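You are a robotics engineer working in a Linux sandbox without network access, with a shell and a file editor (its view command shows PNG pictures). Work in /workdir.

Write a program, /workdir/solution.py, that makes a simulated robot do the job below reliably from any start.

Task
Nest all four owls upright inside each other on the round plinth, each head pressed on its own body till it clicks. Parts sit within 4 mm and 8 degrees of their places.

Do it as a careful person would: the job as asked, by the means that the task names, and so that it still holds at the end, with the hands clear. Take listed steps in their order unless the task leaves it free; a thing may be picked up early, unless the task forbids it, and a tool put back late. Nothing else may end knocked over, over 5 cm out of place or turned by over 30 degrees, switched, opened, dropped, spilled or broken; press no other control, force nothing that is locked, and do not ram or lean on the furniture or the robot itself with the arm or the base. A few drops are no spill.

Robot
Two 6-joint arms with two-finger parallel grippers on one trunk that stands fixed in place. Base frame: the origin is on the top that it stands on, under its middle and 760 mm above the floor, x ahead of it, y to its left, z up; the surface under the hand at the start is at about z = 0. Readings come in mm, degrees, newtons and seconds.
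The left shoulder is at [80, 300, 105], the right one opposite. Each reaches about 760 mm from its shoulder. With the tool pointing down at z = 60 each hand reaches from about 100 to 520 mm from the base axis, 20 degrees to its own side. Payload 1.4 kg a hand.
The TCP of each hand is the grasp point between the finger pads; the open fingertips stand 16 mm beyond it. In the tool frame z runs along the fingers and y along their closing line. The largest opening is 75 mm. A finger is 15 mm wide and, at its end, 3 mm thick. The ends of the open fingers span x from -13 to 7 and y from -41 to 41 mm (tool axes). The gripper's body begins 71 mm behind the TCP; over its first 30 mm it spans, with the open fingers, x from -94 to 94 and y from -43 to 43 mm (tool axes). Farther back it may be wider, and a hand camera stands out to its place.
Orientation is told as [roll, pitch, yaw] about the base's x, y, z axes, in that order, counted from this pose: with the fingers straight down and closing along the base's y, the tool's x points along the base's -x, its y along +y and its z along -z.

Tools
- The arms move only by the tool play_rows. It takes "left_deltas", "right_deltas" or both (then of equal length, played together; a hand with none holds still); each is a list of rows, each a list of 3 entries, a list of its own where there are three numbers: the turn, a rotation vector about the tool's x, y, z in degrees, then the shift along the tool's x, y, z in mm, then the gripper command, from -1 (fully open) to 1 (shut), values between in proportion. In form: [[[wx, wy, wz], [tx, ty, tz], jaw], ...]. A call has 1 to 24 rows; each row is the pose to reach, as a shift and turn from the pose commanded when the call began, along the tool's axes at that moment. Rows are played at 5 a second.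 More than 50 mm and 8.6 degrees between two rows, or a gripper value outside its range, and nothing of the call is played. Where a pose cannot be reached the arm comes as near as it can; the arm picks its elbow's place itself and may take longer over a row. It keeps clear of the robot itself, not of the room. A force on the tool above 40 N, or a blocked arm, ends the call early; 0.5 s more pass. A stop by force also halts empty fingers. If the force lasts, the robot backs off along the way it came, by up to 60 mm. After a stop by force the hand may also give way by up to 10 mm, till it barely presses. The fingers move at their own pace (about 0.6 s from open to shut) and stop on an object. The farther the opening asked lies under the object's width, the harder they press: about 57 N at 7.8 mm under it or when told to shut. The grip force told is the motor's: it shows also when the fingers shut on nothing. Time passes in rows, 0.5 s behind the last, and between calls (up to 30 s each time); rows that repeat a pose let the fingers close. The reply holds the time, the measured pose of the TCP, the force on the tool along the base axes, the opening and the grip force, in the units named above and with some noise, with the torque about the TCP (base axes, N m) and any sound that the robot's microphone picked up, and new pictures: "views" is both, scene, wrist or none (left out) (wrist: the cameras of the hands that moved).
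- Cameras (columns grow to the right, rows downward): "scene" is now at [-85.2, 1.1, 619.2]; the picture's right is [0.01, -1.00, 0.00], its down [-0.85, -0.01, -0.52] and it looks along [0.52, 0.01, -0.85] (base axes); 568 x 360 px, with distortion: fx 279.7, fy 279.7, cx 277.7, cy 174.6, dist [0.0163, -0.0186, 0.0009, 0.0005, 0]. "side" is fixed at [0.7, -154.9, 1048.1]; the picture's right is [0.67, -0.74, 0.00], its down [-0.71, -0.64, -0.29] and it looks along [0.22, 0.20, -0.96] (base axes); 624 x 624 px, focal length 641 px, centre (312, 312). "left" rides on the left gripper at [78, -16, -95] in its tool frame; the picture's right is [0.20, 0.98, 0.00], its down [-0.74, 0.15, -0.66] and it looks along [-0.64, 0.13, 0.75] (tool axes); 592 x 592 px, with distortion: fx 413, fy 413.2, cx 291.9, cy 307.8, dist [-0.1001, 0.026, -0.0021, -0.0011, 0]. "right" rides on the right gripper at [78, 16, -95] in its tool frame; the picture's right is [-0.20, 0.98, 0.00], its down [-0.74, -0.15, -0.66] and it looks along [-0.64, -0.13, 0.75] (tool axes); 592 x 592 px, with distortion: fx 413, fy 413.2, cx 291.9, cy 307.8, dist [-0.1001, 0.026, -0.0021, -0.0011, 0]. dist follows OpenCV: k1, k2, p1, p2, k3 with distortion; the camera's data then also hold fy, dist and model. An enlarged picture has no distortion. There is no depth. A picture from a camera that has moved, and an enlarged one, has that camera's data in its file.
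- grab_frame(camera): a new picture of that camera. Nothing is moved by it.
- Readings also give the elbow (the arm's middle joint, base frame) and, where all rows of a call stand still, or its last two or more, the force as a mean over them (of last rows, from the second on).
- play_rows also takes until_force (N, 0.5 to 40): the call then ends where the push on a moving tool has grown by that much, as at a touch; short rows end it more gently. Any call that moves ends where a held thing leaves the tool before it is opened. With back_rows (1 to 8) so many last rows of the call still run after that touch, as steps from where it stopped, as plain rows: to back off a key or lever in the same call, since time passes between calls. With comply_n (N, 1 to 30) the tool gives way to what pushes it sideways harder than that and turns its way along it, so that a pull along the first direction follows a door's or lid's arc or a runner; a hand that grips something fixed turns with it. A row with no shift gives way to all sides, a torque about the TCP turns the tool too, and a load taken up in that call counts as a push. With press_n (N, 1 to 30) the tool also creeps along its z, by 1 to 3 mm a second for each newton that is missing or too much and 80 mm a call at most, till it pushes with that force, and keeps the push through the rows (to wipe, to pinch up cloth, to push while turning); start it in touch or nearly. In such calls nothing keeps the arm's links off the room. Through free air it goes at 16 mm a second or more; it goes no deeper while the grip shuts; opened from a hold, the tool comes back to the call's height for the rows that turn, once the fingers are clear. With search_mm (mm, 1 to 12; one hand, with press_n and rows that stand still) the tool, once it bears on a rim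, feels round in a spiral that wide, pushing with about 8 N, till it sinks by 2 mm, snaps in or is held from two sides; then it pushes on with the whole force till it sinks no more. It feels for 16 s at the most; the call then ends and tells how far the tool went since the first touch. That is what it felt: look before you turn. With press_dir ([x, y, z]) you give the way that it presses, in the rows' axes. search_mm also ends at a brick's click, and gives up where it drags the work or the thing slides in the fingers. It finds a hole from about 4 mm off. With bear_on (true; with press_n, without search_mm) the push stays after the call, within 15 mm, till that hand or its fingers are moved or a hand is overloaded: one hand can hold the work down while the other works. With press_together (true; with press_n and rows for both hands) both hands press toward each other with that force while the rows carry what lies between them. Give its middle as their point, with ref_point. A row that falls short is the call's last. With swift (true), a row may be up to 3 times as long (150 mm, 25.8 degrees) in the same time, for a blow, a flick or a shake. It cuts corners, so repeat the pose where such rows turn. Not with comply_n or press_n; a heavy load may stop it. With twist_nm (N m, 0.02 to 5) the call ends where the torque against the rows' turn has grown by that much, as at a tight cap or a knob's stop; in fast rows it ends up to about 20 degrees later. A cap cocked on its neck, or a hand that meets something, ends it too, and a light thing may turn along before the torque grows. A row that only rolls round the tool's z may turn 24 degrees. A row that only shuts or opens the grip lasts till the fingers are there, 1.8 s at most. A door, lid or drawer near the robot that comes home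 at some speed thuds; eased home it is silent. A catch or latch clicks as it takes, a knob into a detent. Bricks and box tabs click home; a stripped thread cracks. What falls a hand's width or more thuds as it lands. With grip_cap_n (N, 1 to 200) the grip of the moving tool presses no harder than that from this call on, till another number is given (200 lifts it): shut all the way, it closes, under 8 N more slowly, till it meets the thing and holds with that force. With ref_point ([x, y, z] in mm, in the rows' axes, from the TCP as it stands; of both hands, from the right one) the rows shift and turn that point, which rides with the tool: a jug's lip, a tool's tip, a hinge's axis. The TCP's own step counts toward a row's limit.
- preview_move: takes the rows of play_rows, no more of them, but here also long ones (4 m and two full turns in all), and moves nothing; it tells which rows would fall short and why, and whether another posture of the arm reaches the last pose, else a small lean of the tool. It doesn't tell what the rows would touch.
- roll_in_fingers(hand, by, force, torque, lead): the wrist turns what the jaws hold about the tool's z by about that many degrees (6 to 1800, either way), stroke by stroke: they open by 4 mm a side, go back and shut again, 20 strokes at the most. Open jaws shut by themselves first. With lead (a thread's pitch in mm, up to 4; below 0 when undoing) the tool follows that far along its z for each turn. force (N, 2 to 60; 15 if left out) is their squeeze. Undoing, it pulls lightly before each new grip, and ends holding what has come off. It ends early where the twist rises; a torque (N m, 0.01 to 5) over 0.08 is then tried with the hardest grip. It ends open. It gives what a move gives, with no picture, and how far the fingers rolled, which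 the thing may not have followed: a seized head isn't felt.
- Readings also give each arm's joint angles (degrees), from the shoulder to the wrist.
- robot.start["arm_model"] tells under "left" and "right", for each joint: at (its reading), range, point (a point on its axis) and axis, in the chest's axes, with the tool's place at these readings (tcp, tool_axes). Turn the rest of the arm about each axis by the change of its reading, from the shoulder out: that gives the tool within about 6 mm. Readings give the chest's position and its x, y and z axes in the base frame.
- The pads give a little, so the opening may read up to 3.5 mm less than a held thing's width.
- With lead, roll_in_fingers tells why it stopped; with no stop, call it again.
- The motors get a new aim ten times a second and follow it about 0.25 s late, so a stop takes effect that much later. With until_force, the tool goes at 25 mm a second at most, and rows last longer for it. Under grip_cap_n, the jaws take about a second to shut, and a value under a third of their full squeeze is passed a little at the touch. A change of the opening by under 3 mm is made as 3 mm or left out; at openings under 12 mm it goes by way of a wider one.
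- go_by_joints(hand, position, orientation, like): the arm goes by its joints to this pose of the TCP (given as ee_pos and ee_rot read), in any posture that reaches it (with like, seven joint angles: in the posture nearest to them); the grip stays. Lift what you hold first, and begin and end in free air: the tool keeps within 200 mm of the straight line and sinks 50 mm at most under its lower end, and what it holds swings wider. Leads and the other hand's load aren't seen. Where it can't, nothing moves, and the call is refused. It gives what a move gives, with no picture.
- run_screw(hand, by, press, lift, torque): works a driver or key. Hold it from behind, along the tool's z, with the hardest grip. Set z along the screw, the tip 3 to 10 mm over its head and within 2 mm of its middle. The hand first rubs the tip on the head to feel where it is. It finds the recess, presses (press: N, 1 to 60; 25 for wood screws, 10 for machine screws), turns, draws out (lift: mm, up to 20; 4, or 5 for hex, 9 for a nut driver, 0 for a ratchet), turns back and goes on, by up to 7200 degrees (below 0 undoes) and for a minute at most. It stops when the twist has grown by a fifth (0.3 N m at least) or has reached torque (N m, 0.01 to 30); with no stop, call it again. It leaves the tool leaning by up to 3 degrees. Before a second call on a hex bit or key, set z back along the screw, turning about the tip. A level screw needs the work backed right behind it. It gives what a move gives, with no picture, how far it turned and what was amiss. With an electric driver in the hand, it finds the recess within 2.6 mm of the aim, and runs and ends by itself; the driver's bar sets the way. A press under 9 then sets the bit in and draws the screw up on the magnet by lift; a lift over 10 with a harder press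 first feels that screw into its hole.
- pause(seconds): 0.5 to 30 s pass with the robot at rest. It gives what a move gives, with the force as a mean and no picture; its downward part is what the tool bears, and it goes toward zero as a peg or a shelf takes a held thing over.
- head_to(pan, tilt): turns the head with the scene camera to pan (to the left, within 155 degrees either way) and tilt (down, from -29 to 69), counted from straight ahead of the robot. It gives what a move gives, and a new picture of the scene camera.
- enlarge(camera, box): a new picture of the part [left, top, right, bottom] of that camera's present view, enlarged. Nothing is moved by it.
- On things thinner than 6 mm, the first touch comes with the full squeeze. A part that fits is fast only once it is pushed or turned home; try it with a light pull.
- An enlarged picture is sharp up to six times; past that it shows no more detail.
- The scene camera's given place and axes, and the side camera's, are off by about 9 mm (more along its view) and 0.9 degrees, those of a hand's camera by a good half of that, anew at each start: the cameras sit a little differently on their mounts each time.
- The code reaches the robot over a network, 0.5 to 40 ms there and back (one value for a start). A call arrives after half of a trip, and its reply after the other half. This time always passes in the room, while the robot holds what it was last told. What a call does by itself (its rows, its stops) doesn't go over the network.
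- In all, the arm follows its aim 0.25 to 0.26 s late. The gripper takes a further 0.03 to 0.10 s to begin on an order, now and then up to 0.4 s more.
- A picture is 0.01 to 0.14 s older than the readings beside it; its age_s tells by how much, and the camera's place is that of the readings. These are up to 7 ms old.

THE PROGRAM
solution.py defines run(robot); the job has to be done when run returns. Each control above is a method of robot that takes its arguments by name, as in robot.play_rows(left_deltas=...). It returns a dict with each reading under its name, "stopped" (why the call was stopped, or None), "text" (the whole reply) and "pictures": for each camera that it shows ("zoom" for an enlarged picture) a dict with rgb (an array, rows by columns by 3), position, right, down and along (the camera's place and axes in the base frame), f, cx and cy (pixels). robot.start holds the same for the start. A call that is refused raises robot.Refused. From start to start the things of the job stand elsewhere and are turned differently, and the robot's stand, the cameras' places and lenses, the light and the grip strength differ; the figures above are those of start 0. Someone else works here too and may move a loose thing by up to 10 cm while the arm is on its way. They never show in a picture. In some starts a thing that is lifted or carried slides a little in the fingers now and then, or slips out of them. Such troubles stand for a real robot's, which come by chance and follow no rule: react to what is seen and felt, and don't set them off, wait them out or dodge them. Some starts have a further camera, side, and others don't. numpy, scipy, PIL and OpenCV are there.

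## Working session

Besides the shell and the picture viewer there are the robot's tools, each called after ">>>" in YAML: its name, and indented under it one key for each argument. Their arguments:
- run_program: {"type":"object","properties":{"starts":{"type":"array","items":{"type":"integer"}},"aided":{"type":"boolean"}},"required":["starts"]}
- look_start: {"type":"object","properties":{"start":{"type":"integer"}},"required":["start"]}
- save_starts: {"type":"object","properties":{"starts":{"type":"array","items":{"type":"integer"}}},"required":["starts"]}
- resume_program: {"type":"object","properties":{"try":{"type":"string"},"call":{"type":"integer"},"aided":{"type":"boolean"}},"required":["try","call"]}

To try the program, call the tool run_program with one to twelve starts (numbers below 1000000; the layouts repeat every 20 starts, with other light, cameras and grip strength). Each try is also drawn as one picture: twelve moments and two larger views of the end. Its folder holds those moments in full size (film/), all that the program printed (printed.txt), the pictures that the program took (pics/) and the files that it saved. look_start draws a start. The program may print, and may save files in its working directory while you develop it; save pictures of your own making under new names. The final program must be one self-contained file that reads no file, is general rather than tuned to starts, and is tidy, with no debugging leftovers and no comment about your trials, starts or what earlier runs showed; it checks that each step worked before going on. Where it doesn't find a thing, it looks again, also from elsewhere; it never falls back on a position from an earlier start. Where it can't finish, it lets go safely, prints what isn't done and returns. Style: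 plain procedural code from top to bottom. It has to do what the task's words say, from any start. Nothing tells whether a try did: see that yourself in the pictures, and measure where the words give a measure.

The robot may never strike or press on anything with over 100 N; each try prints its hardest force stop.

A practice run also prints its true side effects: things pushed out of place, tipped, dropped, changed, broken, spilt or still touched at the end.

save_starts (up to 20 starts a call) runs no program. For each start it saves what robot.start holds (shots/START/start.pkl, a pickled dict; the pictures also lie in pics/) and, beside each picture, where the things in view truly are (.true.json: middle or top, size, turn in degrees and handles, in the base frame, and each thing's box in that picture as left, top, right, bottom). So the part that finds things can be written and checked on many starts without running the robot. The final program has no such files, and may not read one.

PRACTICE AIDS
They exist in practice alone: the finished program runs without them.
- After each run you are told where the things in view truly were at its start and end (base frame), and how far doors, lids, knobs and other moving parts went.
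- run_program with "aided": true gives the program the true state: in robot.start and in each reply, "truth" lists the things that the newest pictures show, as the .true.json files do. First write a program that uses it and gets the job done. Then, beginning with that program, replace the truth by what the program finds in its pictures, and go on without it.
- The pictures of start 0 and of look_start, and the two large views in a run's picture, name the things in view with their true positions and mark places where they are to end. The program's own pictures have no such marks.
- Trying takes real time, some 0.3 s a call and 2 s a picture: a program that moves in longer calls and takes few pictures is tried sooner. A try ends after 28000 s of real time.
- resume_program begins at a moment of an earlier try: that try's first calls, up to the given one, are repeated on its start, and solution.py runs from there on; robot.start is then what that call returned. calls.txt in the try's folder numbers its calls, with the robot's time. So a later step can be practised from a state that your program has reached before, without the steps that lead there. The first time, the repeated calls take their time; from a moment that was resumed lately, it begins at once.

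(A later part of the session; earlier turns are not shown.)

```bash
cd /workdir; ls -la . dev runs 2>/dev/null | head -100; cat dev/p1_see.py
```

```text
.:
total 56
drwxr-xr-x  7 agent agent  4096 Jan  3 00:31 .
drwxr-xr-x 22 root  root   4096 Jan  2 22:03 ..
drwxr-xr-x  2 agent agent  4096 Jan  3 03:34 dev
drwxr-xr-x  2 agent agent  4096 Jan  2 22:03 pics
drwxr-xr-x 12 agent agent  4096 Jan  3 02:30 runs
drwxr-xr-x 22 agent agent  4096 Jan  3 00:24 shots
-rw-r--r--  1 agent agent 25804 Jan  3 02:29 solution.py
drwxr-xr-x  3 agent agent  4096 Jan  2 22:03 start0

dev:
total 220
drwxr-xr-x 2 agent agent  4096 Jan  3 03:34 .
drwxr-xr-x 7 agent agent  4096 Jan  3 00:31 ..
-rw-r--r-- 1 agent agent  5289 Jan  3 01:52 a1.py
-rw-r--r-- 1 agent agent   965 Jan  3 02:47 b1.py
-rw-r--r-- 1 agent agent  2513 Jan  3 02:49 b2.py
-rw-r--r-- 1 agent agent  1359 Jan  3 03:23 b3.py
-rw-r--r-- 1 agent agent  2484 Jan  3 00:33 base0.py
-rw-r--r-- 1 agent agent  1006 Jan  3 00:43 colstat.py
-rw-r--r-- 1 agent agent   531 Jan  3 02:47 data.py
-rw-r--r-- 1 agent agent   940 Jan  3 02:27 dry.py
-rw-r--r-- 1 agent agent  1306 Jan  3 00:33 e1.py
-rw-r--r-- 1 agent agent  1356 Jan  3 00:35 e2.py
-rw-r--r-- 1 agent agent  1956 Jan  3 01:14 e3.py
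-rw-r--r-- 1 agent agent  2254 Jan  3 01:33 e4.py
-rw-r--r-- 1 agent agent  6287 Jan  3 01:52 e5.py
-rw-r--r-- 1 agent agent  4187 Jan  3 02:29 e6.py
-rw-r--r-- 1 agent agent  1588 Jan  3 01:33 ik0.py
-rw-r--r-- 1 agent agent  1265 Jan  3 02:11 j1.py
-rw-r--r-- 1 agent agent   911 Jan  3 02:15 j2.py
-rw-r--r-- 1 agent agent   939 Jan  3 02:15 j3.py
-rw-r--r-- 1 agent agent   963 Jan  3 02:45 j4.py
-rw-r--r-- 1 agent agent   966 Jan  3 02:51 j5.py
-rw-r--r-- 1 agent agent  1109 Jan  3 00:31 kin.py
-rw-r--r-- 1 agent agent   248 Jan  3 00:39 ld.py
-rw-r--r-- 1 agent agent   663 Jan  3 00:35 mont.py
-rw-r--r-- 1 agent agent 19359 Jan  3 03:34 p1_see.py
-rw-r--r-- 1 agent agent  7293 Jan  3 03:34 p2_arm.py
-rw-r--r-- 1 agent agent   962 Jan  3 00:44 scat.py
-rw-r--r-- 1 agent agent   946 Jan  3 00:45 t1.py
-rw-r--r-- 1 agent agent   753 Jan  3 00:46 t2.py
-rw-r--r-- 1 agent agent   321 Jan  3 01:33 t3.py
-rw-r--r-- 1 agent agent   464 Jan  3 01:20 t4.py
-rw-r--r-- 1 agent agent   737 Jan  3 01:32 t5.py
-rw-r--r-- 1 agent agent  3906 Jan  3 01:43 t6.py
-rw-r--r-- 1 agent agent  1082 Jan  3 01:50 t7.py
-rw-r--r-- 1 agent agent 10134 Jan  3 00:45 v0.py
-rw-r--r-- 1 agent agent 14740 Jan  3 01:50 v1.py
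-rw-r--r-- 1 agent agent 15396 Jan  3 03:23 v2.py
-rw-r--r-- 1 agent agent  1096 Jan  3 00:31 ws.py

runs:
total 48
drwxr-xr-x 12 agent agent 4096 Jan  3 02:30 .
drwxr-xr-x  7 agent agent 4096 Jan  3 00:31 ..
drwxr-xr-x  4 agent agent 4096 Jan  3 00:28 002_start0
drwxr-xr-x  4 agent agent 4096 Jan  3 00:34 003_start0
drwxr-xr-x  4 agent agent 4096 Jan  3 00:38 004_start5
drwxr-xr-x  4 agent agent 4096 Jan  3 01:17 005_start5
drwxr-xr-x  4 agent agent 4096 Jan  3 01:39 006_start0
drwxr-xr-x  4 agent agent 4096 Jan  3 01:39 006_start11
drwxr-xr-x  4 agent agent 4096 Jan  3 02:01 007_start0
drwxr-xr-x  4 agent agent 4096 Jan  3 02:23 008_start0
drwxr-xr-x  4 agent agent 4096 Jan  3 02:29 009_start0
drwxr-xr-x  4 agent agent 4096 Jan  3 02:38 010_start0
"""Nest the four owls on the plinth: bodies from the outside in, the baby, then heads from the inside out.

Lengths are in mm and angles in degrees. A part is a solid of revolution; where it lies is
told by its centre and its axis, which points from its foot to its top.
"""
from types import SimpleNamespace

import cv2
import numpy as np
from scipy.ndimage import maximum_filter1d, uniform_filter1d
from scipy.spatial.transform import Rotation

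UP = np.array([0.0, 0.0, 1.0])
ROUND = np.linspace(0, 2 * np.pi, 96, endpoint=False)


class Trouble(Exception):
    """A step did not work out."""


# ---------------------------------------------------------------- geometry

def unit(vector):
    return np.asarray(vector, float) / max(np.linalg.norm(vector), 1e-12)


def turn(vector):
    """Rotation matrix of a rotation vector in radians."""
    return Rotation.from_rotvec(vector).as_matrix()


def turn_of(matrix):
    return Rotation.from_matrix(matrix).as_rotvec()


def angle(a, b):
    return np.degrees(np.arctan2(np.linalg.norm(np.cross(a, b)), np.dot(a, b)))


def swing(a, b):
    """The shortest rotation from direction a to direction b."""
    return turn(unit(np.cross(a, b)) * np.radians(angle(a, b)))


def square_to(vector, axis):
    return vector - np.dot(vector, axis) * axis


def across(axis):
    first = unit(np.cross(axis, [1.0, 0, 0] if abs(axis[0]) < 0.8 else [0, 1.0, 0]))
    return first, np.cross(axis, first)


def spokes_of(axis):
    first, second = across(axis)
    return np.outer(np.cos(ROUND), first) + np.outer(np.sin(ROUND), second)


def axes_near(axis, spread):
    """Directions about 15 degrees apart, up to spread degrees from axis."""
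    first, second = across(axis)
    found = [axis]
    for tilt in np.radians(np.arange(15, spread + 1, 15)):
        for way in np.linspace(0, 2 * np.pi, max(1, round(24 * np.sin(tilt))), endpoint=False):
            found.append(axis * np.cos(tilt) + (first * np.cos(way) + second * np.sin(way)) * np.sin(tilt))
    return found


# ---------------------------------------------------------------- the parts

HIDDEN, PAINTED, MOUTH, CREASE = range(4)

# Weights of the two colour ratios, and the range over which a pixel comes to count as that paint.
PAINT = {'red': (1.0, -0.3, 0.17, 0.36), 'blue': (-0.6, -0.8, 0.28, 0.45), 'green': (-1.0, 0.55, 0.1, 0.28),
         'yellow': (-0.5, 1.0, 0.13, 0.33), 'brown': (1.0, -0.62, 0.04, 0.1)}


def make_part(name, colour, radius, height, seat, grip):
    """seat: height of its foot over the table once nested. grip: where it is pinched, from its foot.

    The profile lists (radius, height) of the painted outside. A ring is a further edge: its kind,
    radius and height, and how its outside and its top must face a camera for it to show.
    """
    foot = [(0.73 * radius, 0), (0.92 * radius, 6), (radius, 14)]
    dome = [(radius * np.cos(a), height - 0.9 * radius * (1 - np.sin(a)))
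            for a in np.radians([0, 12, 24, 36, 48, 60, 72, 82, 89])]
    kind, rim, rings = name.split()[-1], None, []
    if kind == 'body':
        profile, rim = foot + [(radius, height - 4)], 3
        rings = [(PAINTED, radius, height - 4, (0.08, 1), 0.02), (MOUTH, radius - 4.15, height, (0.1, 1), 0.15),
                 (CREASE, radius - 4.1, height, (-1, -0.3), 0.15)]
    elif kind == 'head':
        profile, rim = [(radius, 0)] + dome, 0
        rings = [(PAINTED, radius, 0, (0.08, 1), -0.02), (MOUTH, radius - 2, 0, (-1, 1), -0.15)]
    elif kind == 'plinth':
        profile = [(radius, 0), (radius, 6.3), (radius - 0.6, 8), (33, height)]
        rings = [(CREASE, 33, height, (-1, 1), 0.1), (CREASE, 27.1, height, (-1, 1), 0.1),
                 (CREASE, 22.8, 13, (-1, -0.2), 0.1), (CREASE, 35, 13, (0, 1), 0.1)]
    else:
        profile = foot + dome
    return SimpleNamespace(name=name, kind=kind, colour=colour, radius=radius, height=height, seat=seat,
                           grip=grip, profile=np.array(profile, float), rim=rim, rings=rings)


PLINTH = make_part('plinth', 'brown', 48, 18, 0, None)
ORDER = [make_part('large body', 'red', 29, 48, 13, 34),
         make_part('medium body', 'blue', 23.5, 40, 17, 29),
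         make_part('small body', 'green', 18, 32, 21, 22),
         make_part('baby', 'yellow', 12.5, 44, 25, 28),
         make_part('small head', 'green', 18, 34, 49, 15),
         make_part('medium head', 'blue', 23.5, 44, 53, 18),
         make_part('large head', 'red', 29, 54, 57, 21)]
LARGE_BODY = ORDER[0]


def posed(part, centre, axis, match=0.0):
    return SimpleNamespace(part=part, centre=np.array(centre, float), axis=unit(axis), match=match)


def point_of(thing, level):
    """The point on the thing's axis that lies level mm over its foot."""
    return thing.centre + thing.axis * (level - thing.part.height / 2)


def surface_of(thing):
    profile = thing.part.profile
    rings = profile[:, 0, None, None] * spokes_of(thing.axis) + profile[:, 1, None, None] * thing.axis
    return point_of(thing, 0) + rings.reshape(-1, 3)


# ---------------------------------------------------------------- pictures

def chroma(rgb, table):
    """Log brightness and two log colour ratios, counted from the colour of the table."""
    red, green, blue = np.moveaxis(np.log(rgb + 6), -1, 0)
    return np.stack([green, red - green - table[0], green - blue - table[1]], -1).astype(np.float32)


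def table_colour(picture):
    light, first, second = np.moveaxis(chroma(cv2.blur(picture['rgb'].astype(np.float32), (3, 3)), (0, 0)), 2, 0)
    wood = (first > 0.02) & (first < 0.3) & (second > 0.16) & (second < 0.45) & (light > 4.3)
    return (np.median(first[wood]), np.median(second[wood])) if wood.sum() > 2000 else (0.17, 0.28)


def make_view(picture, table):
    """A picture without distortion, with its camera. 'free' marks the pixels that nothing is known to hide."""
    rgb = np.ascontiguousarray(picture['rgb'])
    focal = np.array([picture['f'], picture.get('fy', picture['f'])], float)
    middle = np.array([picture['cx'], picture['cy']], float) - 0.5
    if picture.get('dist') is not None:
        matrix = np.array([[focal[0], 0, middle[0]], [0, focal[1], middle[1]], [0, 0, 1]])
        rgb = cv2.undistort(rgb, matrix, np.array(picture['dist'], float))
    rgb = cv2.GaussianBlur(rgb.astype(np.float32), (0, 0), 0.8)
    left, _, right = np.linalg.svd(np.array([picture['right'], picture['down'], picture['along']], float))
    return SimpleNamespace(rgb=rgb, image=chroma(rgb, table), table=table, focal=focal, middle=middle,
                           position=np.array(picture['position'], float), axes=left @ right,
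                           free=np.ones(rgb.shape[:2], np.uint8))


def paint_share(image, colour):
    first, second, low, high = PAINT[colour]
    share = np.clip((first * image[..., 1] + second * image[..., 2] - low) / (high - low), 0, 1)
    if colour == 'yellow':
        share *= np.clip((image[..., 1] + 0.2) / 0.1, 0, 1)
    if colour == 'brown':
        share *= np.clip((0.36 - image[..., 1] + 0.3 * image[..., 2]) / 0.1, 0, 1)
    return share


def project(view, points):
    local = (points - view.position) @ view.axes.T
    return local[..., :2] / np.maximum(local[..., 2:], 1.0) * view.focal + view.middle


def ray(view, pixel):
    return unit(np.append((pixel - view.middle) / view.focal, 1.0) @ view.axes)


def scale_at(view, point):
    """Pixels per mm."""
    return view.focal[0] / max((point - view.position) @ view.axes[2], 30)


def sample(image, pixels):
    pixels = pixels.astype(np.float32)
    return cv2.remap(image, pixels[..., 0], pixels[..., 1], cv2.INTER_LINEAR, borderMode=cv2.BORDER_REPLICATE)


def in_sight(view, pixels):
    height, width = view.free.shape
    inside = (pixels > 4).all(-1) & (pixels < [width - 5, height - 5]).all(-1)
    index = np.where(inside[..., None], pixels, 0).astype(int)
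    return inside & (view.free[index[..., 1], index[..., 0]] > 0)


def polygon(view, points):
    return cv2.convexHull(project(view, points).astype(np.float32))[:, 0]


def behind(view, *solids):
    """The view with what these convex solids hide taken out."""
    free = view.free.copy()
    for points in solids:
        corners = np.round(polygon(view, points)).astype(np.int32)
        cv2.fillConvexPoly(free, corners, 0)
        cv2.polylines(free, [corners], True, 0, 5)
    return SimpleNamespace(**{**vars(view), 'free': free})


# ---------------------------------------------------------------- fitting a shape to a picture

def outline(view, solid, count):
    """Evenly spaced points on a solid's outline, their outward normals, and the corners they lie between."""
    flat = project(view, solid)
    order = cv2.convexHull(flat.astype(np.float32), returnPoints=False)[:, 0]
    order = np.append(order, order[0])
    steps = np.diff(flat[order], axis=0)
    lengths = np.linalg.norm(steps, axis=1) + 1e-9
    run = np.append(0, np.cumsum(lengths))
    at = (np.arange(count) + 0.5) / count * run[-1]
    k = np.searchsorted(run, at) - 1
    share = ((at - run[k]) / lengths[k])[:, None]
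    normals = np.stack([steps[k, 1], -steps[k, 0]], 1) / lengths[k, None]
    normals *= np.sign(np.sum(normals * (flat[order[k]] - flat[order].mean(0)), 1))[:, None]
    points = solid[order[k]] * (1 - share) + solid[order[k + 1]] * share
    return points, normals, np.stack([order[k], order[k + 1]], 1)


def ring_normals(view, ring):
    flat = project(view, ring)
    along = np.roll(flat, -1, 0) - np.roll(flat, 1, 0)
    normals = np.stack([along[:, 1], -along[:, 0]], 1) / (np.linalg.norm(along, axis=1)[:, None] + 1e-9)
    return normals * np.sign(np.sum(normals * (flat - flat.mean(0)), 1))[:, None]


def mouth_shows(view, thing):
    if thing.part.rim is None:
        return False
    rim = point_of(thing, thing.part.profile[thing.part.rim, 1])
    return (view.position - rim) @ (rim - thing.centre) > 0


def edges_of(view, thing):
    """Points on the edges that should show, their normals in the picture, and their kinds."""
    points, normals, corners = outline(view, surface_of(thing), 120)
    kinds = np.full(len(points), PAINTED)
    if mouth_shows(view, thing):
        kinds[(corners // len(ROUND) == thing.part.rim).all(1)] = HIDDEN
    found = [(points, normals, kinds)]
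    spokes = spokes_of(thing.axis)
    for kind, radius, level, (least, most), upward in thing.part.rings:
        ring = point_of(thing, level) + radius * spokes
        sight = view.position - ring
        sight /= np.linalg.norm(sight, axis=1)[:, None]
        facing = np.sum(sight * spokes, 1)
        shows = (facing > least) & (facing < most) & (sight @ thing.axis * np.sign(upward) > abs(upward))
        found.append((ring, ring_normals(view, ring) * (-1 if kind == PAINTED else 1), np.where(shows, kind, HIDDEN)))
    points, normals, kinds = (np.concatenate(column) for column in zip(*found))
    return points[kinds != HIDDEN], normals[kinds != HIDDEN], kinds[kinds != HIDDEN]


def seek_edges(view, colour, points, normals, kinds, reach, scale):
    """How many mm along each normal the picture's edge lies, within reach, and how clear it is."""
    pixels = project(view, points)
    pace = max(1.0, reach * scale / 16)
    narrow, deep = int(np.clip(round(scale / pace), 2, 8)), max(round(4 * scale / pace), 4)
    half = int(np.ceil(reach * scale / pace)) + 1
    steps = np.arange(-half - deep, half + narrow + 6) * pace
    grid = pixels[:, None] + steps[None, :, None] * normals[:, None]
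    sideways = np.stack([-normals[:, 1], normals[:, 0]], 1)[:, None]
    colours = sum(sample(view.rgb, grid + shift * sideways) for shift in (-3, -1.5, 0, 1.5, 3)) / 5
    lines = chroma(colours, view.table)
    slope = np.gradient(lines, axis=1)
    slope -= uniform_filter1d(slope, 11, axis=1)
    sharp = np.sqrt(slope ** 2 @ [1, 3, 3])
    paint = paint_share(lines, colour)
    inside = np.roll(maximum_filter1d(paint, deep, axis=1), deep // 2 + 1, 1)
    outside = np.roll(uniform_filter1d(paint, narrow, axis=1), -narrow // 2 - 2, 1)
    score = np.select([kinds[:, None] == PAINTED, kinds[:, None] == MOUTH],
                      [np.sqrt(sharp) * (0.25 + 0.75 * inside) * (1 - 0.9 * outside),
                       np.sqrt(np.maximum(slope[..., 0] * (1 - outside), 0))], np.sqrt(sharp))
    steep = np.linalg.norm(np.gradient(colours, axis=1), axis=2)
    score *= (steep >= np.roll(steep, 1, 1)) & (steep >= np.roll(steep, -1, 1)) & (np.abs(steps) <= half * pace)
    best = np.maximum(np.argmax(score / (1 + 0.5 * (steps / (reach * scale)) ** 2), 1), 1)
    rows = np.arange(len(best))
    before, peak, after = (steep[rows, best + k] for k in (-1, 0, 1))
    between = np.clip(0.5 * (before - after) / np.minimum(before - 2 * peak + after, -1e-9), -0.5, 0.5)
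    clear = np.clip((score[rows, best] - 0.06) / 0.08, 0, 1) * in_sight(view, pixels)
    return (steps[best] + pace * between) / scale, clear


def edge_gradient(view, points, normals, scale):
    """How far each edge moves along its normal when its point moves in space."""
    local = (points - view.position) @ view.axes.T
    flat = normals * view.focal
    gradient = np.column_stack([flat, -np.sum(flat * local[:, :2], 1) / local[:, 2]])
    return gradient / local[:, 2:] @ view.axes / scale


def robust_step(gradients, misses, weights, widths, damping):
    step = np.zeros(gradients.shape[1])
    for width in widths:
        weighted = gradients.T * (weights / (1 + ((misses - gradients @ step) / width) ** 2) ** 2)
        step = np.linalg.solve(weighted @ gradients + damping * np.eye(len(step)), weighted @ misses)
    return step


def fit(view, thing, reaches=(5, 5, 3, 3, 2, 2, 1.2, 1.2, 1, 1)):
    """Move the thing till its edges lie on the picture's. 'match' is the share of them that do."""
    for reach in reaches:
        scale = scale_at(view, thing.centre)
        points, normals, kinds = edges_of(view, thing)
        misses, clear = seek_edges(view, thing.part.colour, points, normals, kinds, reach, scale)
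        shifts = edge_gradient(view, points, normals, scale)
        tilts = np.array(across(thing.axis)) / 25
        gradients = np.column_stack([shifts, np.cross(points - thing.centre, shifts) @ tilts.T])
        widths = np.maximum(reach / np.array([2, 4, 8, 8]), 0.4 / scale)
        step = robust_step(gradients, misses, clear, widths, 0.003 * reach ** 2)
        agree = clear * (np.abs(misses - gradients @ step) < max(0.3, 0.9 / scale))
        match = agree.sum() / max(in_sight(view, project(view, points)).sum(), 0.4 * len(points))
        thing = posed(thing.part, thing.centre + step[:3], turn(step[3:] @ tilts) @ thing.axis, match)
    return thing


def guesses(view, thing, slack, spread):
    """Rough poses near the thing's, by how well its painted area covers the picture's paint; best first."""
    part, scale, pixel = thing.part, scale_at(view, thing.centre), project(view, thing.centre)
    size = int(part.height / 2 + 0.75 * part.radius + 12)
    steps = np.arange(-size - slack, size + slack + 1)
    grid = pixel + np.stack(np.meshgrid(steps, steps), -1) * scale
    free = in_sight(view, grid).astype(np.float32)
    paint = sample(cv2.GaussianBlur(paint_share(view.image, part.colour), (0, 0), 0.4 * scale), grid)
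    if part.kind != 'body':
        faces = np.zeros_like(paint)
        for contour in cv2.findContours(np.uint8(paint > 0.5), cv2.RETR_EXTERNAL, cv2.CHAIN_APPROX_SIMPLE)[0]:
            cv2.fillConvexPoly(faces, cv2.convexHull(contour), 0.7)
        paint = np.maximum(paint, faces)
    paint *= free
    found = []
    for axis in axes_near(thing.axis, spread):
        trial = posed(part, thing.centre, axis)
        surface, area = surface_of(trial), np.zeros((2 * size + 1, 2 * size + 1), np.float32)
        cv2.fillConvexPoly(area, np.int32((polygon(view, surface) - pixel) / scale + size + 0.5), 1)
        around = cv2.dilate(area, np.ones((11, 11)))
        if mouth_shows(view, trial):
            rim = surface.reshape(-1, len(ROUND), 3)[part.rim]
            cv2.fillConvexPoly(area, np.int32((polygon(view, rim) - pixel) / scale + size + 0.5), 0)
        expected = np.maximum(cv2.matchTemplate(free, area, cv2.TM_CCORR), 0.6 * area.sum())
        stray = cv2.matchTemplate(paint, around - area, cv2.TM_CCORR)
        _, cover, _, at = cv2.minMaxLoc(cv2.matchTemplate(paint, area, cv2.TM_CCORR) / (expected + stray + 100))
        sight = ray(view, pixel + (np.array(at) - slack) * scale)
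        centre = view.position + sight * view.focal[0] / scale / (sight @ view.axes[2])
        found.append(posed(part, centre, swing(thing.centre - view.position, sight) @ axis, cover))
    return sorted(found, key=lambda guess: -guess.match)


def locate(view, thing, slack, spread=0):
    """The best fit within slack mm and spread degrees of where the thing is thought to be."""
    starts = []
    for guess in guesses(view, thing, slack, spread):
        if len(starts) < (3 if spread < 60 else 8) and all(angle(guess.axis, other.axis) > 20 for other in starts):
            starts.append(guess)
            if guess.match < 0.25:
                break
    rough = sorted((fit(view, guess, (8, 5, 5, 3, 2)) for guess in starts), key=lambda seen: -seen.match)
    return max((fit(view, seen) for seen in rough[:3]), key=lambda seen: seen.match)


def finger_corners(opening, side):
    """The last 28 mm of a finger in the tool's axes; the first four corners are its tip."""
    corners = []
    for z, back, gap, thick_front, thick_back in ((16, -4.95, -0.09, 2.66, 2.66), (-12, -29.3, 0.62, 6.96, 6.0)):
        for x, thick in ((7, thick_front), (back, thick_back)):
            corners += [[x, side * (opening / 2 + gap), z], [x, side * (opening / 2 + gap + thick), z]]
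    return np.array(corners, float)


def camera_shift(view, position, axes, opening):
    """How far a hand's camera truly sits from its given place, in the tool's axes, by where the fingers show."""
    contrast = view.image[..., 0] + 2 * view.image[..., 2]
    scale = scale_at(view, position)
    shift = None
    for _ in range(5):
        fingers = [position + finger_corners(opening, side) @ axes.T - (0 if shift is None else shift)
                   for side in (-1, 1)]
        points, normals, corners = (np.concatenate(column) for column in zip(*(outline(view, f, 70) for f in fingers)))
        points, normals = points[(corners < 4).any(1)], normals[(corners < 4).any(1)]
        if shift is None:
            steps = np.arange(-22.5, 23, 1.5)
            shifts = np.stack(np.meshgrid(steps, steps, steps), -1).reshape(-1, 3)
            pixels = project(view, points[None] - shifts[:, None])
            rise = sample(contrast, pixels + normals * scale) - sample(contrast, pixels - normals * scale)
            shift = shifts[np.argmax(np.clip(rise, -0.5, 0.5).mean(1))]
            continue
        steps = np.arange(-1.5 * scale, 1.5 * scale, 0.5)
        lines = sample(contrast, project(view, points)[:, None] + steps[None, :, None] * normals[:, None])
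        rise = np.maximum(np.gradient(lines, axis=1), 0) ** 4 + 1e-12
        misses = (rise * steps).sum(1) / rise.sum(1) / scale
        gradients = edge_gradient(view, points, normals, scale)
        step = robust_step(gradients, misses, 1.0, (1, 0.5, 0.3, 0.3), 1e-3)
        shift = shift - step
    return axes.T @ shift, np.mean(np.abs(misses - gradients @ step) < 0.3)
```

```bash
cd /workdir/dev; cat p2_arm.py; echo ------------; cat a1.py
```

```text
# ---------------------------------------------------------------- the arms

SIDE = {'left': 1.0, 'right': -1.0}
POINTING_DOWN = np.diag([-1.0, 1.0, -1.0])
ARM_BASE = np.array([60.0, -300.0, 105.0])
UPPER_ARM, FOREARM, FOREARM_BEND = 264.0, 252.2, np.radians(13.76)
LOWEST = np.array([-120, -88, 2, -88, 2, -118])
HIGHEST = np.array([150, 118, 175, 88, 178, 118])
STICKS = np.array([0.2, 0.55, 0.45, 0.28, 0.22, 0.28])      # degrees of lead at which a joint begins to move
STIFFNESS = np.array([80, 80, 80, 10, 10, 10]) * 1000.0     # N mm per radian


def joint_angles(hand, position, axes):
    """The six joint angles for a pose of the tool, or None. The left arm is the mirror image of the right."""
    mirror = np.array([1.0, -SIDE[hand], 1.0])
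    x, z = axes[:, 0] * mirror, axes[:, 2] * mirror
    wrist = position * mirror - 44.0 * x - 166.3 * z - ARM_BASE
    q1 = np.arctan2(wrist[1], wrist[0])
    out, normal = np.array([np.cos(q1), np.sin(q1), 0]), np.array([-np.sin(q1), np.cos(q1), 0])
    link = unit(square_to(z, normal))
    far, high = (wrist - 74.0 * link) @ out - 20.0, (wrist - 74.0 * link)[2]
    cosine = (far ** 2 + high ** 2 - UPPER_ARM ** 2 - FOREARM ** 2) / (2 * UPPER_ARM * FOREARM)
    if abs(cosine) > 1:
        return None
    bend = np.arccos(cosine)
    q2 = np.arctan2(far, high) - np.arctan2(FOREARM * np.sin(bend), UPPER_ARM + FOREARM * np.cos(bend))
    q3 = bend + FOREARM_BEND
    q4 = np.pi - np.arctan2(link @ out, -link[2]) - q2 - q3
    back = np.cross(normal, link)
    q6 = np.arctan2(x @ np.cross(z, back), x @ back)
    return np.degrees([q1, q2, q3, q4, np.pi / 2 - np.arcsin(np.clip(z @ normal, -1, 1)), q6])


def tool_pose(hand, angles):
    q1, q2, q3, q4, q5, q6 = np.radians(angles)
    link = turn([0, 0, q1]) @ turn([0, q2 + q3 + q4 - np.pi, 0])
    axes = link @ turn([np.pi / 2 - q5, 0, 0]) @ turn([0, 0, -q6]) @ POINTING_DOWN
    fore = q2 + q3 - FOREARM_BEND
    wrist = turn([0, 0, q1]) @ [20 + UPPER_ARM * np.sin(q2) + FOREARM * np.sin(fore), 0,
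                                UPPER_ARM * np.cos(q2) + FOREARM * np.cos(fore)]
    position = ARM_BASE + wrist - 74.0 * link[:, 2] + axes @ [44.0, 0, 166.3]
    mirror = np.array([1.0, -SIDE[hand], 1.0])
    return position * mirror, axes * np.outer(mirror, mirror)


def leeway(angles):
    """Degrees left to the nearest joint limit."""
    return -999 if angles is None else min((angles - LOWEST).min(), (HIGHEST - angles).min())


def reach_for(hand, position, axes):
    angles = joint_angles(hand, position, axes)
    if leeway(angles) < 0:
        raise Trouble('a pose is out of reach')
    return angles


def jacobian(hand, angles, point):
    """How a point that rides with the tool moves, in mm for a degree of each joint."""
    def place(at):
        position, axes = tool_pose(hand, at)
        return position + axes @ point
    return np.array([place(angles + step) - place(angles - step) for step in np.eye(6) * 0.5]).T


def pose(cell, hand):
    axes = Rotation.from_euler('xyz', cell.read[hand + '_ee_rot'], degrees=True).as_matrix() @ POINTING_DOWN
    return np.array(cell.read[hand + '_ee_pos'], float), axes


def joints(cell, hand):
    return np.delete(np.array(cell.read[hand + '_joint angles'], float), 2)


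def opening(cell, hand):
    return cell.read[hand + '_opening']


def rows_for(cell, hand, path):
    position, axes = tool_pose(hand, cell.aim[hand])
    jaw = float(np.clip(1 - cell.width[hand] / 37.5, -1, 1))
    return [[np.degrees(turn_of(axes.T @ turned)).tolist(), (axes.T @ (place - position)).tolist(), jaw]
            for place, turned in (tool_pose(hand, angles) for angles in path)]


def play(cell, hand, path, **options):
    """Play joint angles as rows. cell.aim keeps the angles last commanded."""
    for first in range(0, len(path), 24):
        piece = path[first:first + 24]
        cell.read = cell.robot.play_rows(**{hand + '_deltas': rows_for(cell, hand, piece)}, **options)
        cell.aim[hand] = piece[-1]
        if cell.read['stopped']:
            cell.aim[hand] = joints(cell, hand)
            raise Trouble('the %s arm stopped: %s' % (hand, cell.read['stopped']))


def row_count(start, end, pace):
    turned = np.degrees(np.linalg.norm(turn_of(start[1].T @ end[1])))
    return int(max(1, np.ceil(np.linalg.norm(end[0] - start[0]) / pace), np.ceil(turned / 8)))


def joint_path(hand, first, last, pace=40):
    count = row_count(tool_pose(hand, first), tool_pose(hand, last), pace)
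    while True:
        path = [first + (last - first) * k / count for k in range(count + 1)]
        poses = [tool_pose(hand, angles) for angles in path]
        if all(row_count(a, b, pace) == 1 for a, b in zip(poses, poses[1:])):
            return path[1:]
        count += 1


def go_joints(cell, hand, angles, pace=40):
    play(cell, hand, joint_path(hand, cell.aim[hand], angles, pace))


def go_straight(cell, hand, position, axes, pace=20):
    start = tool_pose(hand, cell.aim[hand])
    count, spin = row_count(start, (position, axes), pace), turn_of(start[1].T @ axes)
    play(cell, hand, [reach_for(hand, start[0] + (position - start[0]) * k / count, start[1] @ turn(spin * k / count))
                      for k in range(1, count + 1)])


def set_fingers(cell, hand, width, **options):
    cell.width[hand] = width
    play(cell, hand, [cell.aim[hand]], **options)


def settle(cell, hand, position, axes, within):
    """Go to a pose, then lead each joint by what its friction holds back. Returns the miss in mm."""
    go_straight(cell, hand, position, axes)
    goal = cell.aim[hand]
    for _ in range(3):
        miss = goal - joints(cell, hand)
        if np.linalg.norm(position - pose(cell, hand)[0]) < within or np.abs(miss).max() > 4:
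            break
        go_joints(cell, hand, np.clip(cell.aim[hand] + miss, goal - 1.5, goal + 1.5))
    return np.linalg.norm(position - pose(cell, hand)[0])


def steer(cell, hand, point, target, within):
    """Bring a point of the tool onto a target with the shoulder and two wrist joints; the others stay stuck."""
    used = [1, 3, 4]
    lead, before = STICKS[used].copy(), None
    for _ in range(10):
        position, axes = pose(cell, hand)
        miss, now = target - position - axes @ point, joints(cell, hand)
        levers = jacobian(hand, now, point)[:, used]
        wanted = np.linalg.solve(levers, miss)
        way = np.sign(wanted) * (np.abs(wanted) * np.linalg.norm(levers, axis=0) > within * np.array([2, 1, 1]))
        if not way.any() or np.abs(wanted).max() > 12:
            break
        if before is not None:
            stuck = (way == before[0]) & (np.abs(wanted) > 0.6 * np.abs(before[1]))
            lead = np.where(stuck, np.minimum(lead + 0.15, 1.5), np.where(way == -before[0], 0.7 * lead, lead))
        now[used] += way * (np.abs(wanted) + lead)
        go_joints(cell, hand, now)
        before = way, wanted
    position, axes = pose(cell, hand)
    return target - position - axes @ point


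def lower_by_shoulder(cell, hand, point, depth):
    """Lower a point of the tool by one joint alone, so that the friction of the others cannot throw it aside."""
    now = joints(cell, hand)
    now[1] += depth / -jacobian(hand, now, point)[2, 1] + np.sign(depth) * STICKS[1]
    go_joints(cell, hand, now, pace=6)


------------
import pickle
DOWN = np.diag([-1.0, 1.0, -1.0])
LOW = np.array([-148, -88, 2, -88, 2, -118]); HIGH = np.array([173, 118, 175, 88, 178, 118])
PINCH = np.array([1.0, 0.0, 12.0])
S = dict(aim={}, jaw={}, shift={}, table={})
LOG = []
def note(reply, tag=''):
    if 'left_ee_pos' in reply: S['read'] = {k: v for k, v in reply.items() if k != 'pictures'}
    LOG.append((tag, dict(reply, state=S['read'])))
    return reply
def pose(hand):
    return np.array(S['read'][hand + '_ee_pos']), Rotation.from_euler('xyz', S['read'][hand + '_ee_rot'], degrees=True).as_matrix() @ DOWN
def show(h, tag=''):
    p, R = pose(h); pc, Rc = S['aim'][h]; r = S['read']
    print(tag, h[0], 't', r['clock'], p, 'err', (p - pc).round(1), np.degrees(turn_of(R @ Rc.T)).round(1), 'F', r[h + '_wrist_force'], 'open', r[h + '_opening'], r[h + '_grasp_force'], r['stopped'] or '', [l for l in r['text'].split('\n') if 'sound' in l.lower() or 'click' in l.lower()])
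def play(hand, poses, **options):
    for first in range(0, len(poses), 24):
        position, axes = S['aim'][hand]
        rows = [[np.degrees(turn_of(axes.T @ r)).tolist(), (axes.T @ (p - position)).tolist(), S['jaw'][hand]] for p, r in poses[first:first + 24]]
        reply = note(S['robot'].play_rows(**{hand + '_deltas': rows}, **options), 'move')
        S['aim'][hand] = poses[first:first + 24][-1]
        if reply['stopped']:
            print('STOP', reply['stopped']); S['aim'][hand] = pose(hand); break
    return reply
def line(start, end, pace):
    spin = turn_of(start[1].T @ end[1])
    count = int(max(1, np.ceil(np.linalg.norm(end[0] - start[0]) / pace), np.ceil(np.degrees(np.linalg.norm(spin)) / 8)))
    return [(start[0] + (end[0] - start[0]) * k / count, start[1] @ turn(spin * k / count)) for k in range(1, count + 1)]
def move(hand, position, axes, pace=25, **options):
    return play(hand, line(S['aim'][hand], (np.array(position, float), axes), pace), **options)
def travel(hand, position, axes):
    first, last = joint_angles(hand, *S['aim'][hand]), joint_angles(hand, np.array(position, float), axes)
    assert (last > LOW).all() and (last < HIGH).all(), last
    for count in range(1, 80):
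        poses = [S['aim'][hand]] + [tool_pose(hand, first + (last - first) * k / count) for k in range(1, count + 1)]
        if all(len(line(a, b, 40)) == 1 for a, b in zip(poses, poses[1:])): break
    return play(hand, poses[1:])
def nudge(hand, position, axes, pace=25, **options):
    now, turned = pose(hand); aim, aimed = S['aim'][hand]
    return move(hand, aim + position - now, axes @ turned.T @ aimed, pace, **options)
def settle(hand, position, axes, within=0.8, tries=4):
    for _ in range(tries):
        now, turned = pose(hand)
        if np.linalg.norm(now - position) < within and np.degrees(np.linalg.norm(turn_of(turned.T @ axes))) < 1: break
        nudge(hand, position, axes)
def open_to(hand, width):
    S['jaw'][hand] = float(np.clip(1 - width / 37.5, -1, 1))
    return play(hand, [S['aim'][hand]])
def grip_axes(axis, yaw, lean):
    y = np.array([-np.sin(np.radians(yaw)), np.cos(np.radians(yaw)), 0]); y = unit(y - (y @ axis) * axis)
    z = np.cross(y, axis) * np.sin(np.radians(lean)) - axis * np.cos(np.radians(lean))
    return np.column_stack([np.cross(y, z), y, z])
def look(hand, points=None, margin=0, tag=''):
    position, axes = pose(hand)
    if points is None:
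        picture = note(S['robot'].grab_frame(camera=hand), tag)['pictures'][hand]
    else:
        lens, turned = S['lens', hand]
        whole = dict(S['frame', hand], position=position + axes @ (lens + S['shift'][hand]), axes=turned @ axes.T)
        pixels = project(whole, np.array(points)); wide = margin * np.array([scale_at(whole, p) for p in points])[:, None]
        low, high = np.clip((pixels - wide).min(0), 0, 492), np.clip((pixels + wide).max(0), 100, 592)
        picture = note(S['robot'].enlarge(camera=hand, box=[int(x) for x in (*low, *high)]), tag)['pictures']['zoom']
    view = make_view(picture, S['table'][hand])
    view['position'] = view['position'] + axes @ S['shift'][hand]
    LOG[-1][1]['hand'] = hand; LOG[-1][1]['shift'] = S['shift'][hand]; LOG[-1][1]['table'] = S['table'][hand]
    return view
def hide(view, points):
    cv2.fillConvexPoly(view['open'], np.round(polygon(view, points)).astype(np.int32), 0)
def begin(robot):
    S['robot'] = robot; note(robot.start, 'start')
    for hand in SIDE:
        position, axes = S['aim'][hand] = pose(hand); S['jaw'][hand] = -1
        view = make_view(robot.start['pictures'][hand]); S['table'][hand] = view['table']
        S['frame', hand] = dict(focal=view['focal'], middle=view['middle'])
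        S['lens', hand] = axes.T @ (view['position'] - position), view['axes'] @ axes
        S['shift'][hand], quality = camera_shift(view, position, axes, S['read'][hand + '_opening'])
        print(hand, S['shift'][hand], quality)
def sync(hand, position, axes):
    q = joint_angles(hand, np.array(position, float), axes)
    note(S['robot'].go_by_joints(hand=hand, position=list(map(float, position)), orientation=Rotation.from_matrix(axes @ DOWN).as_euler('xyz', degrees=True).tolist(), like=np.insert(q, 2, 0).tolist()), 'joints')
    S['aim'][hand] = np.array(position, float), axes
def dump(): pickle.dump(LOG, open('log.pkl', 'wb'))
```

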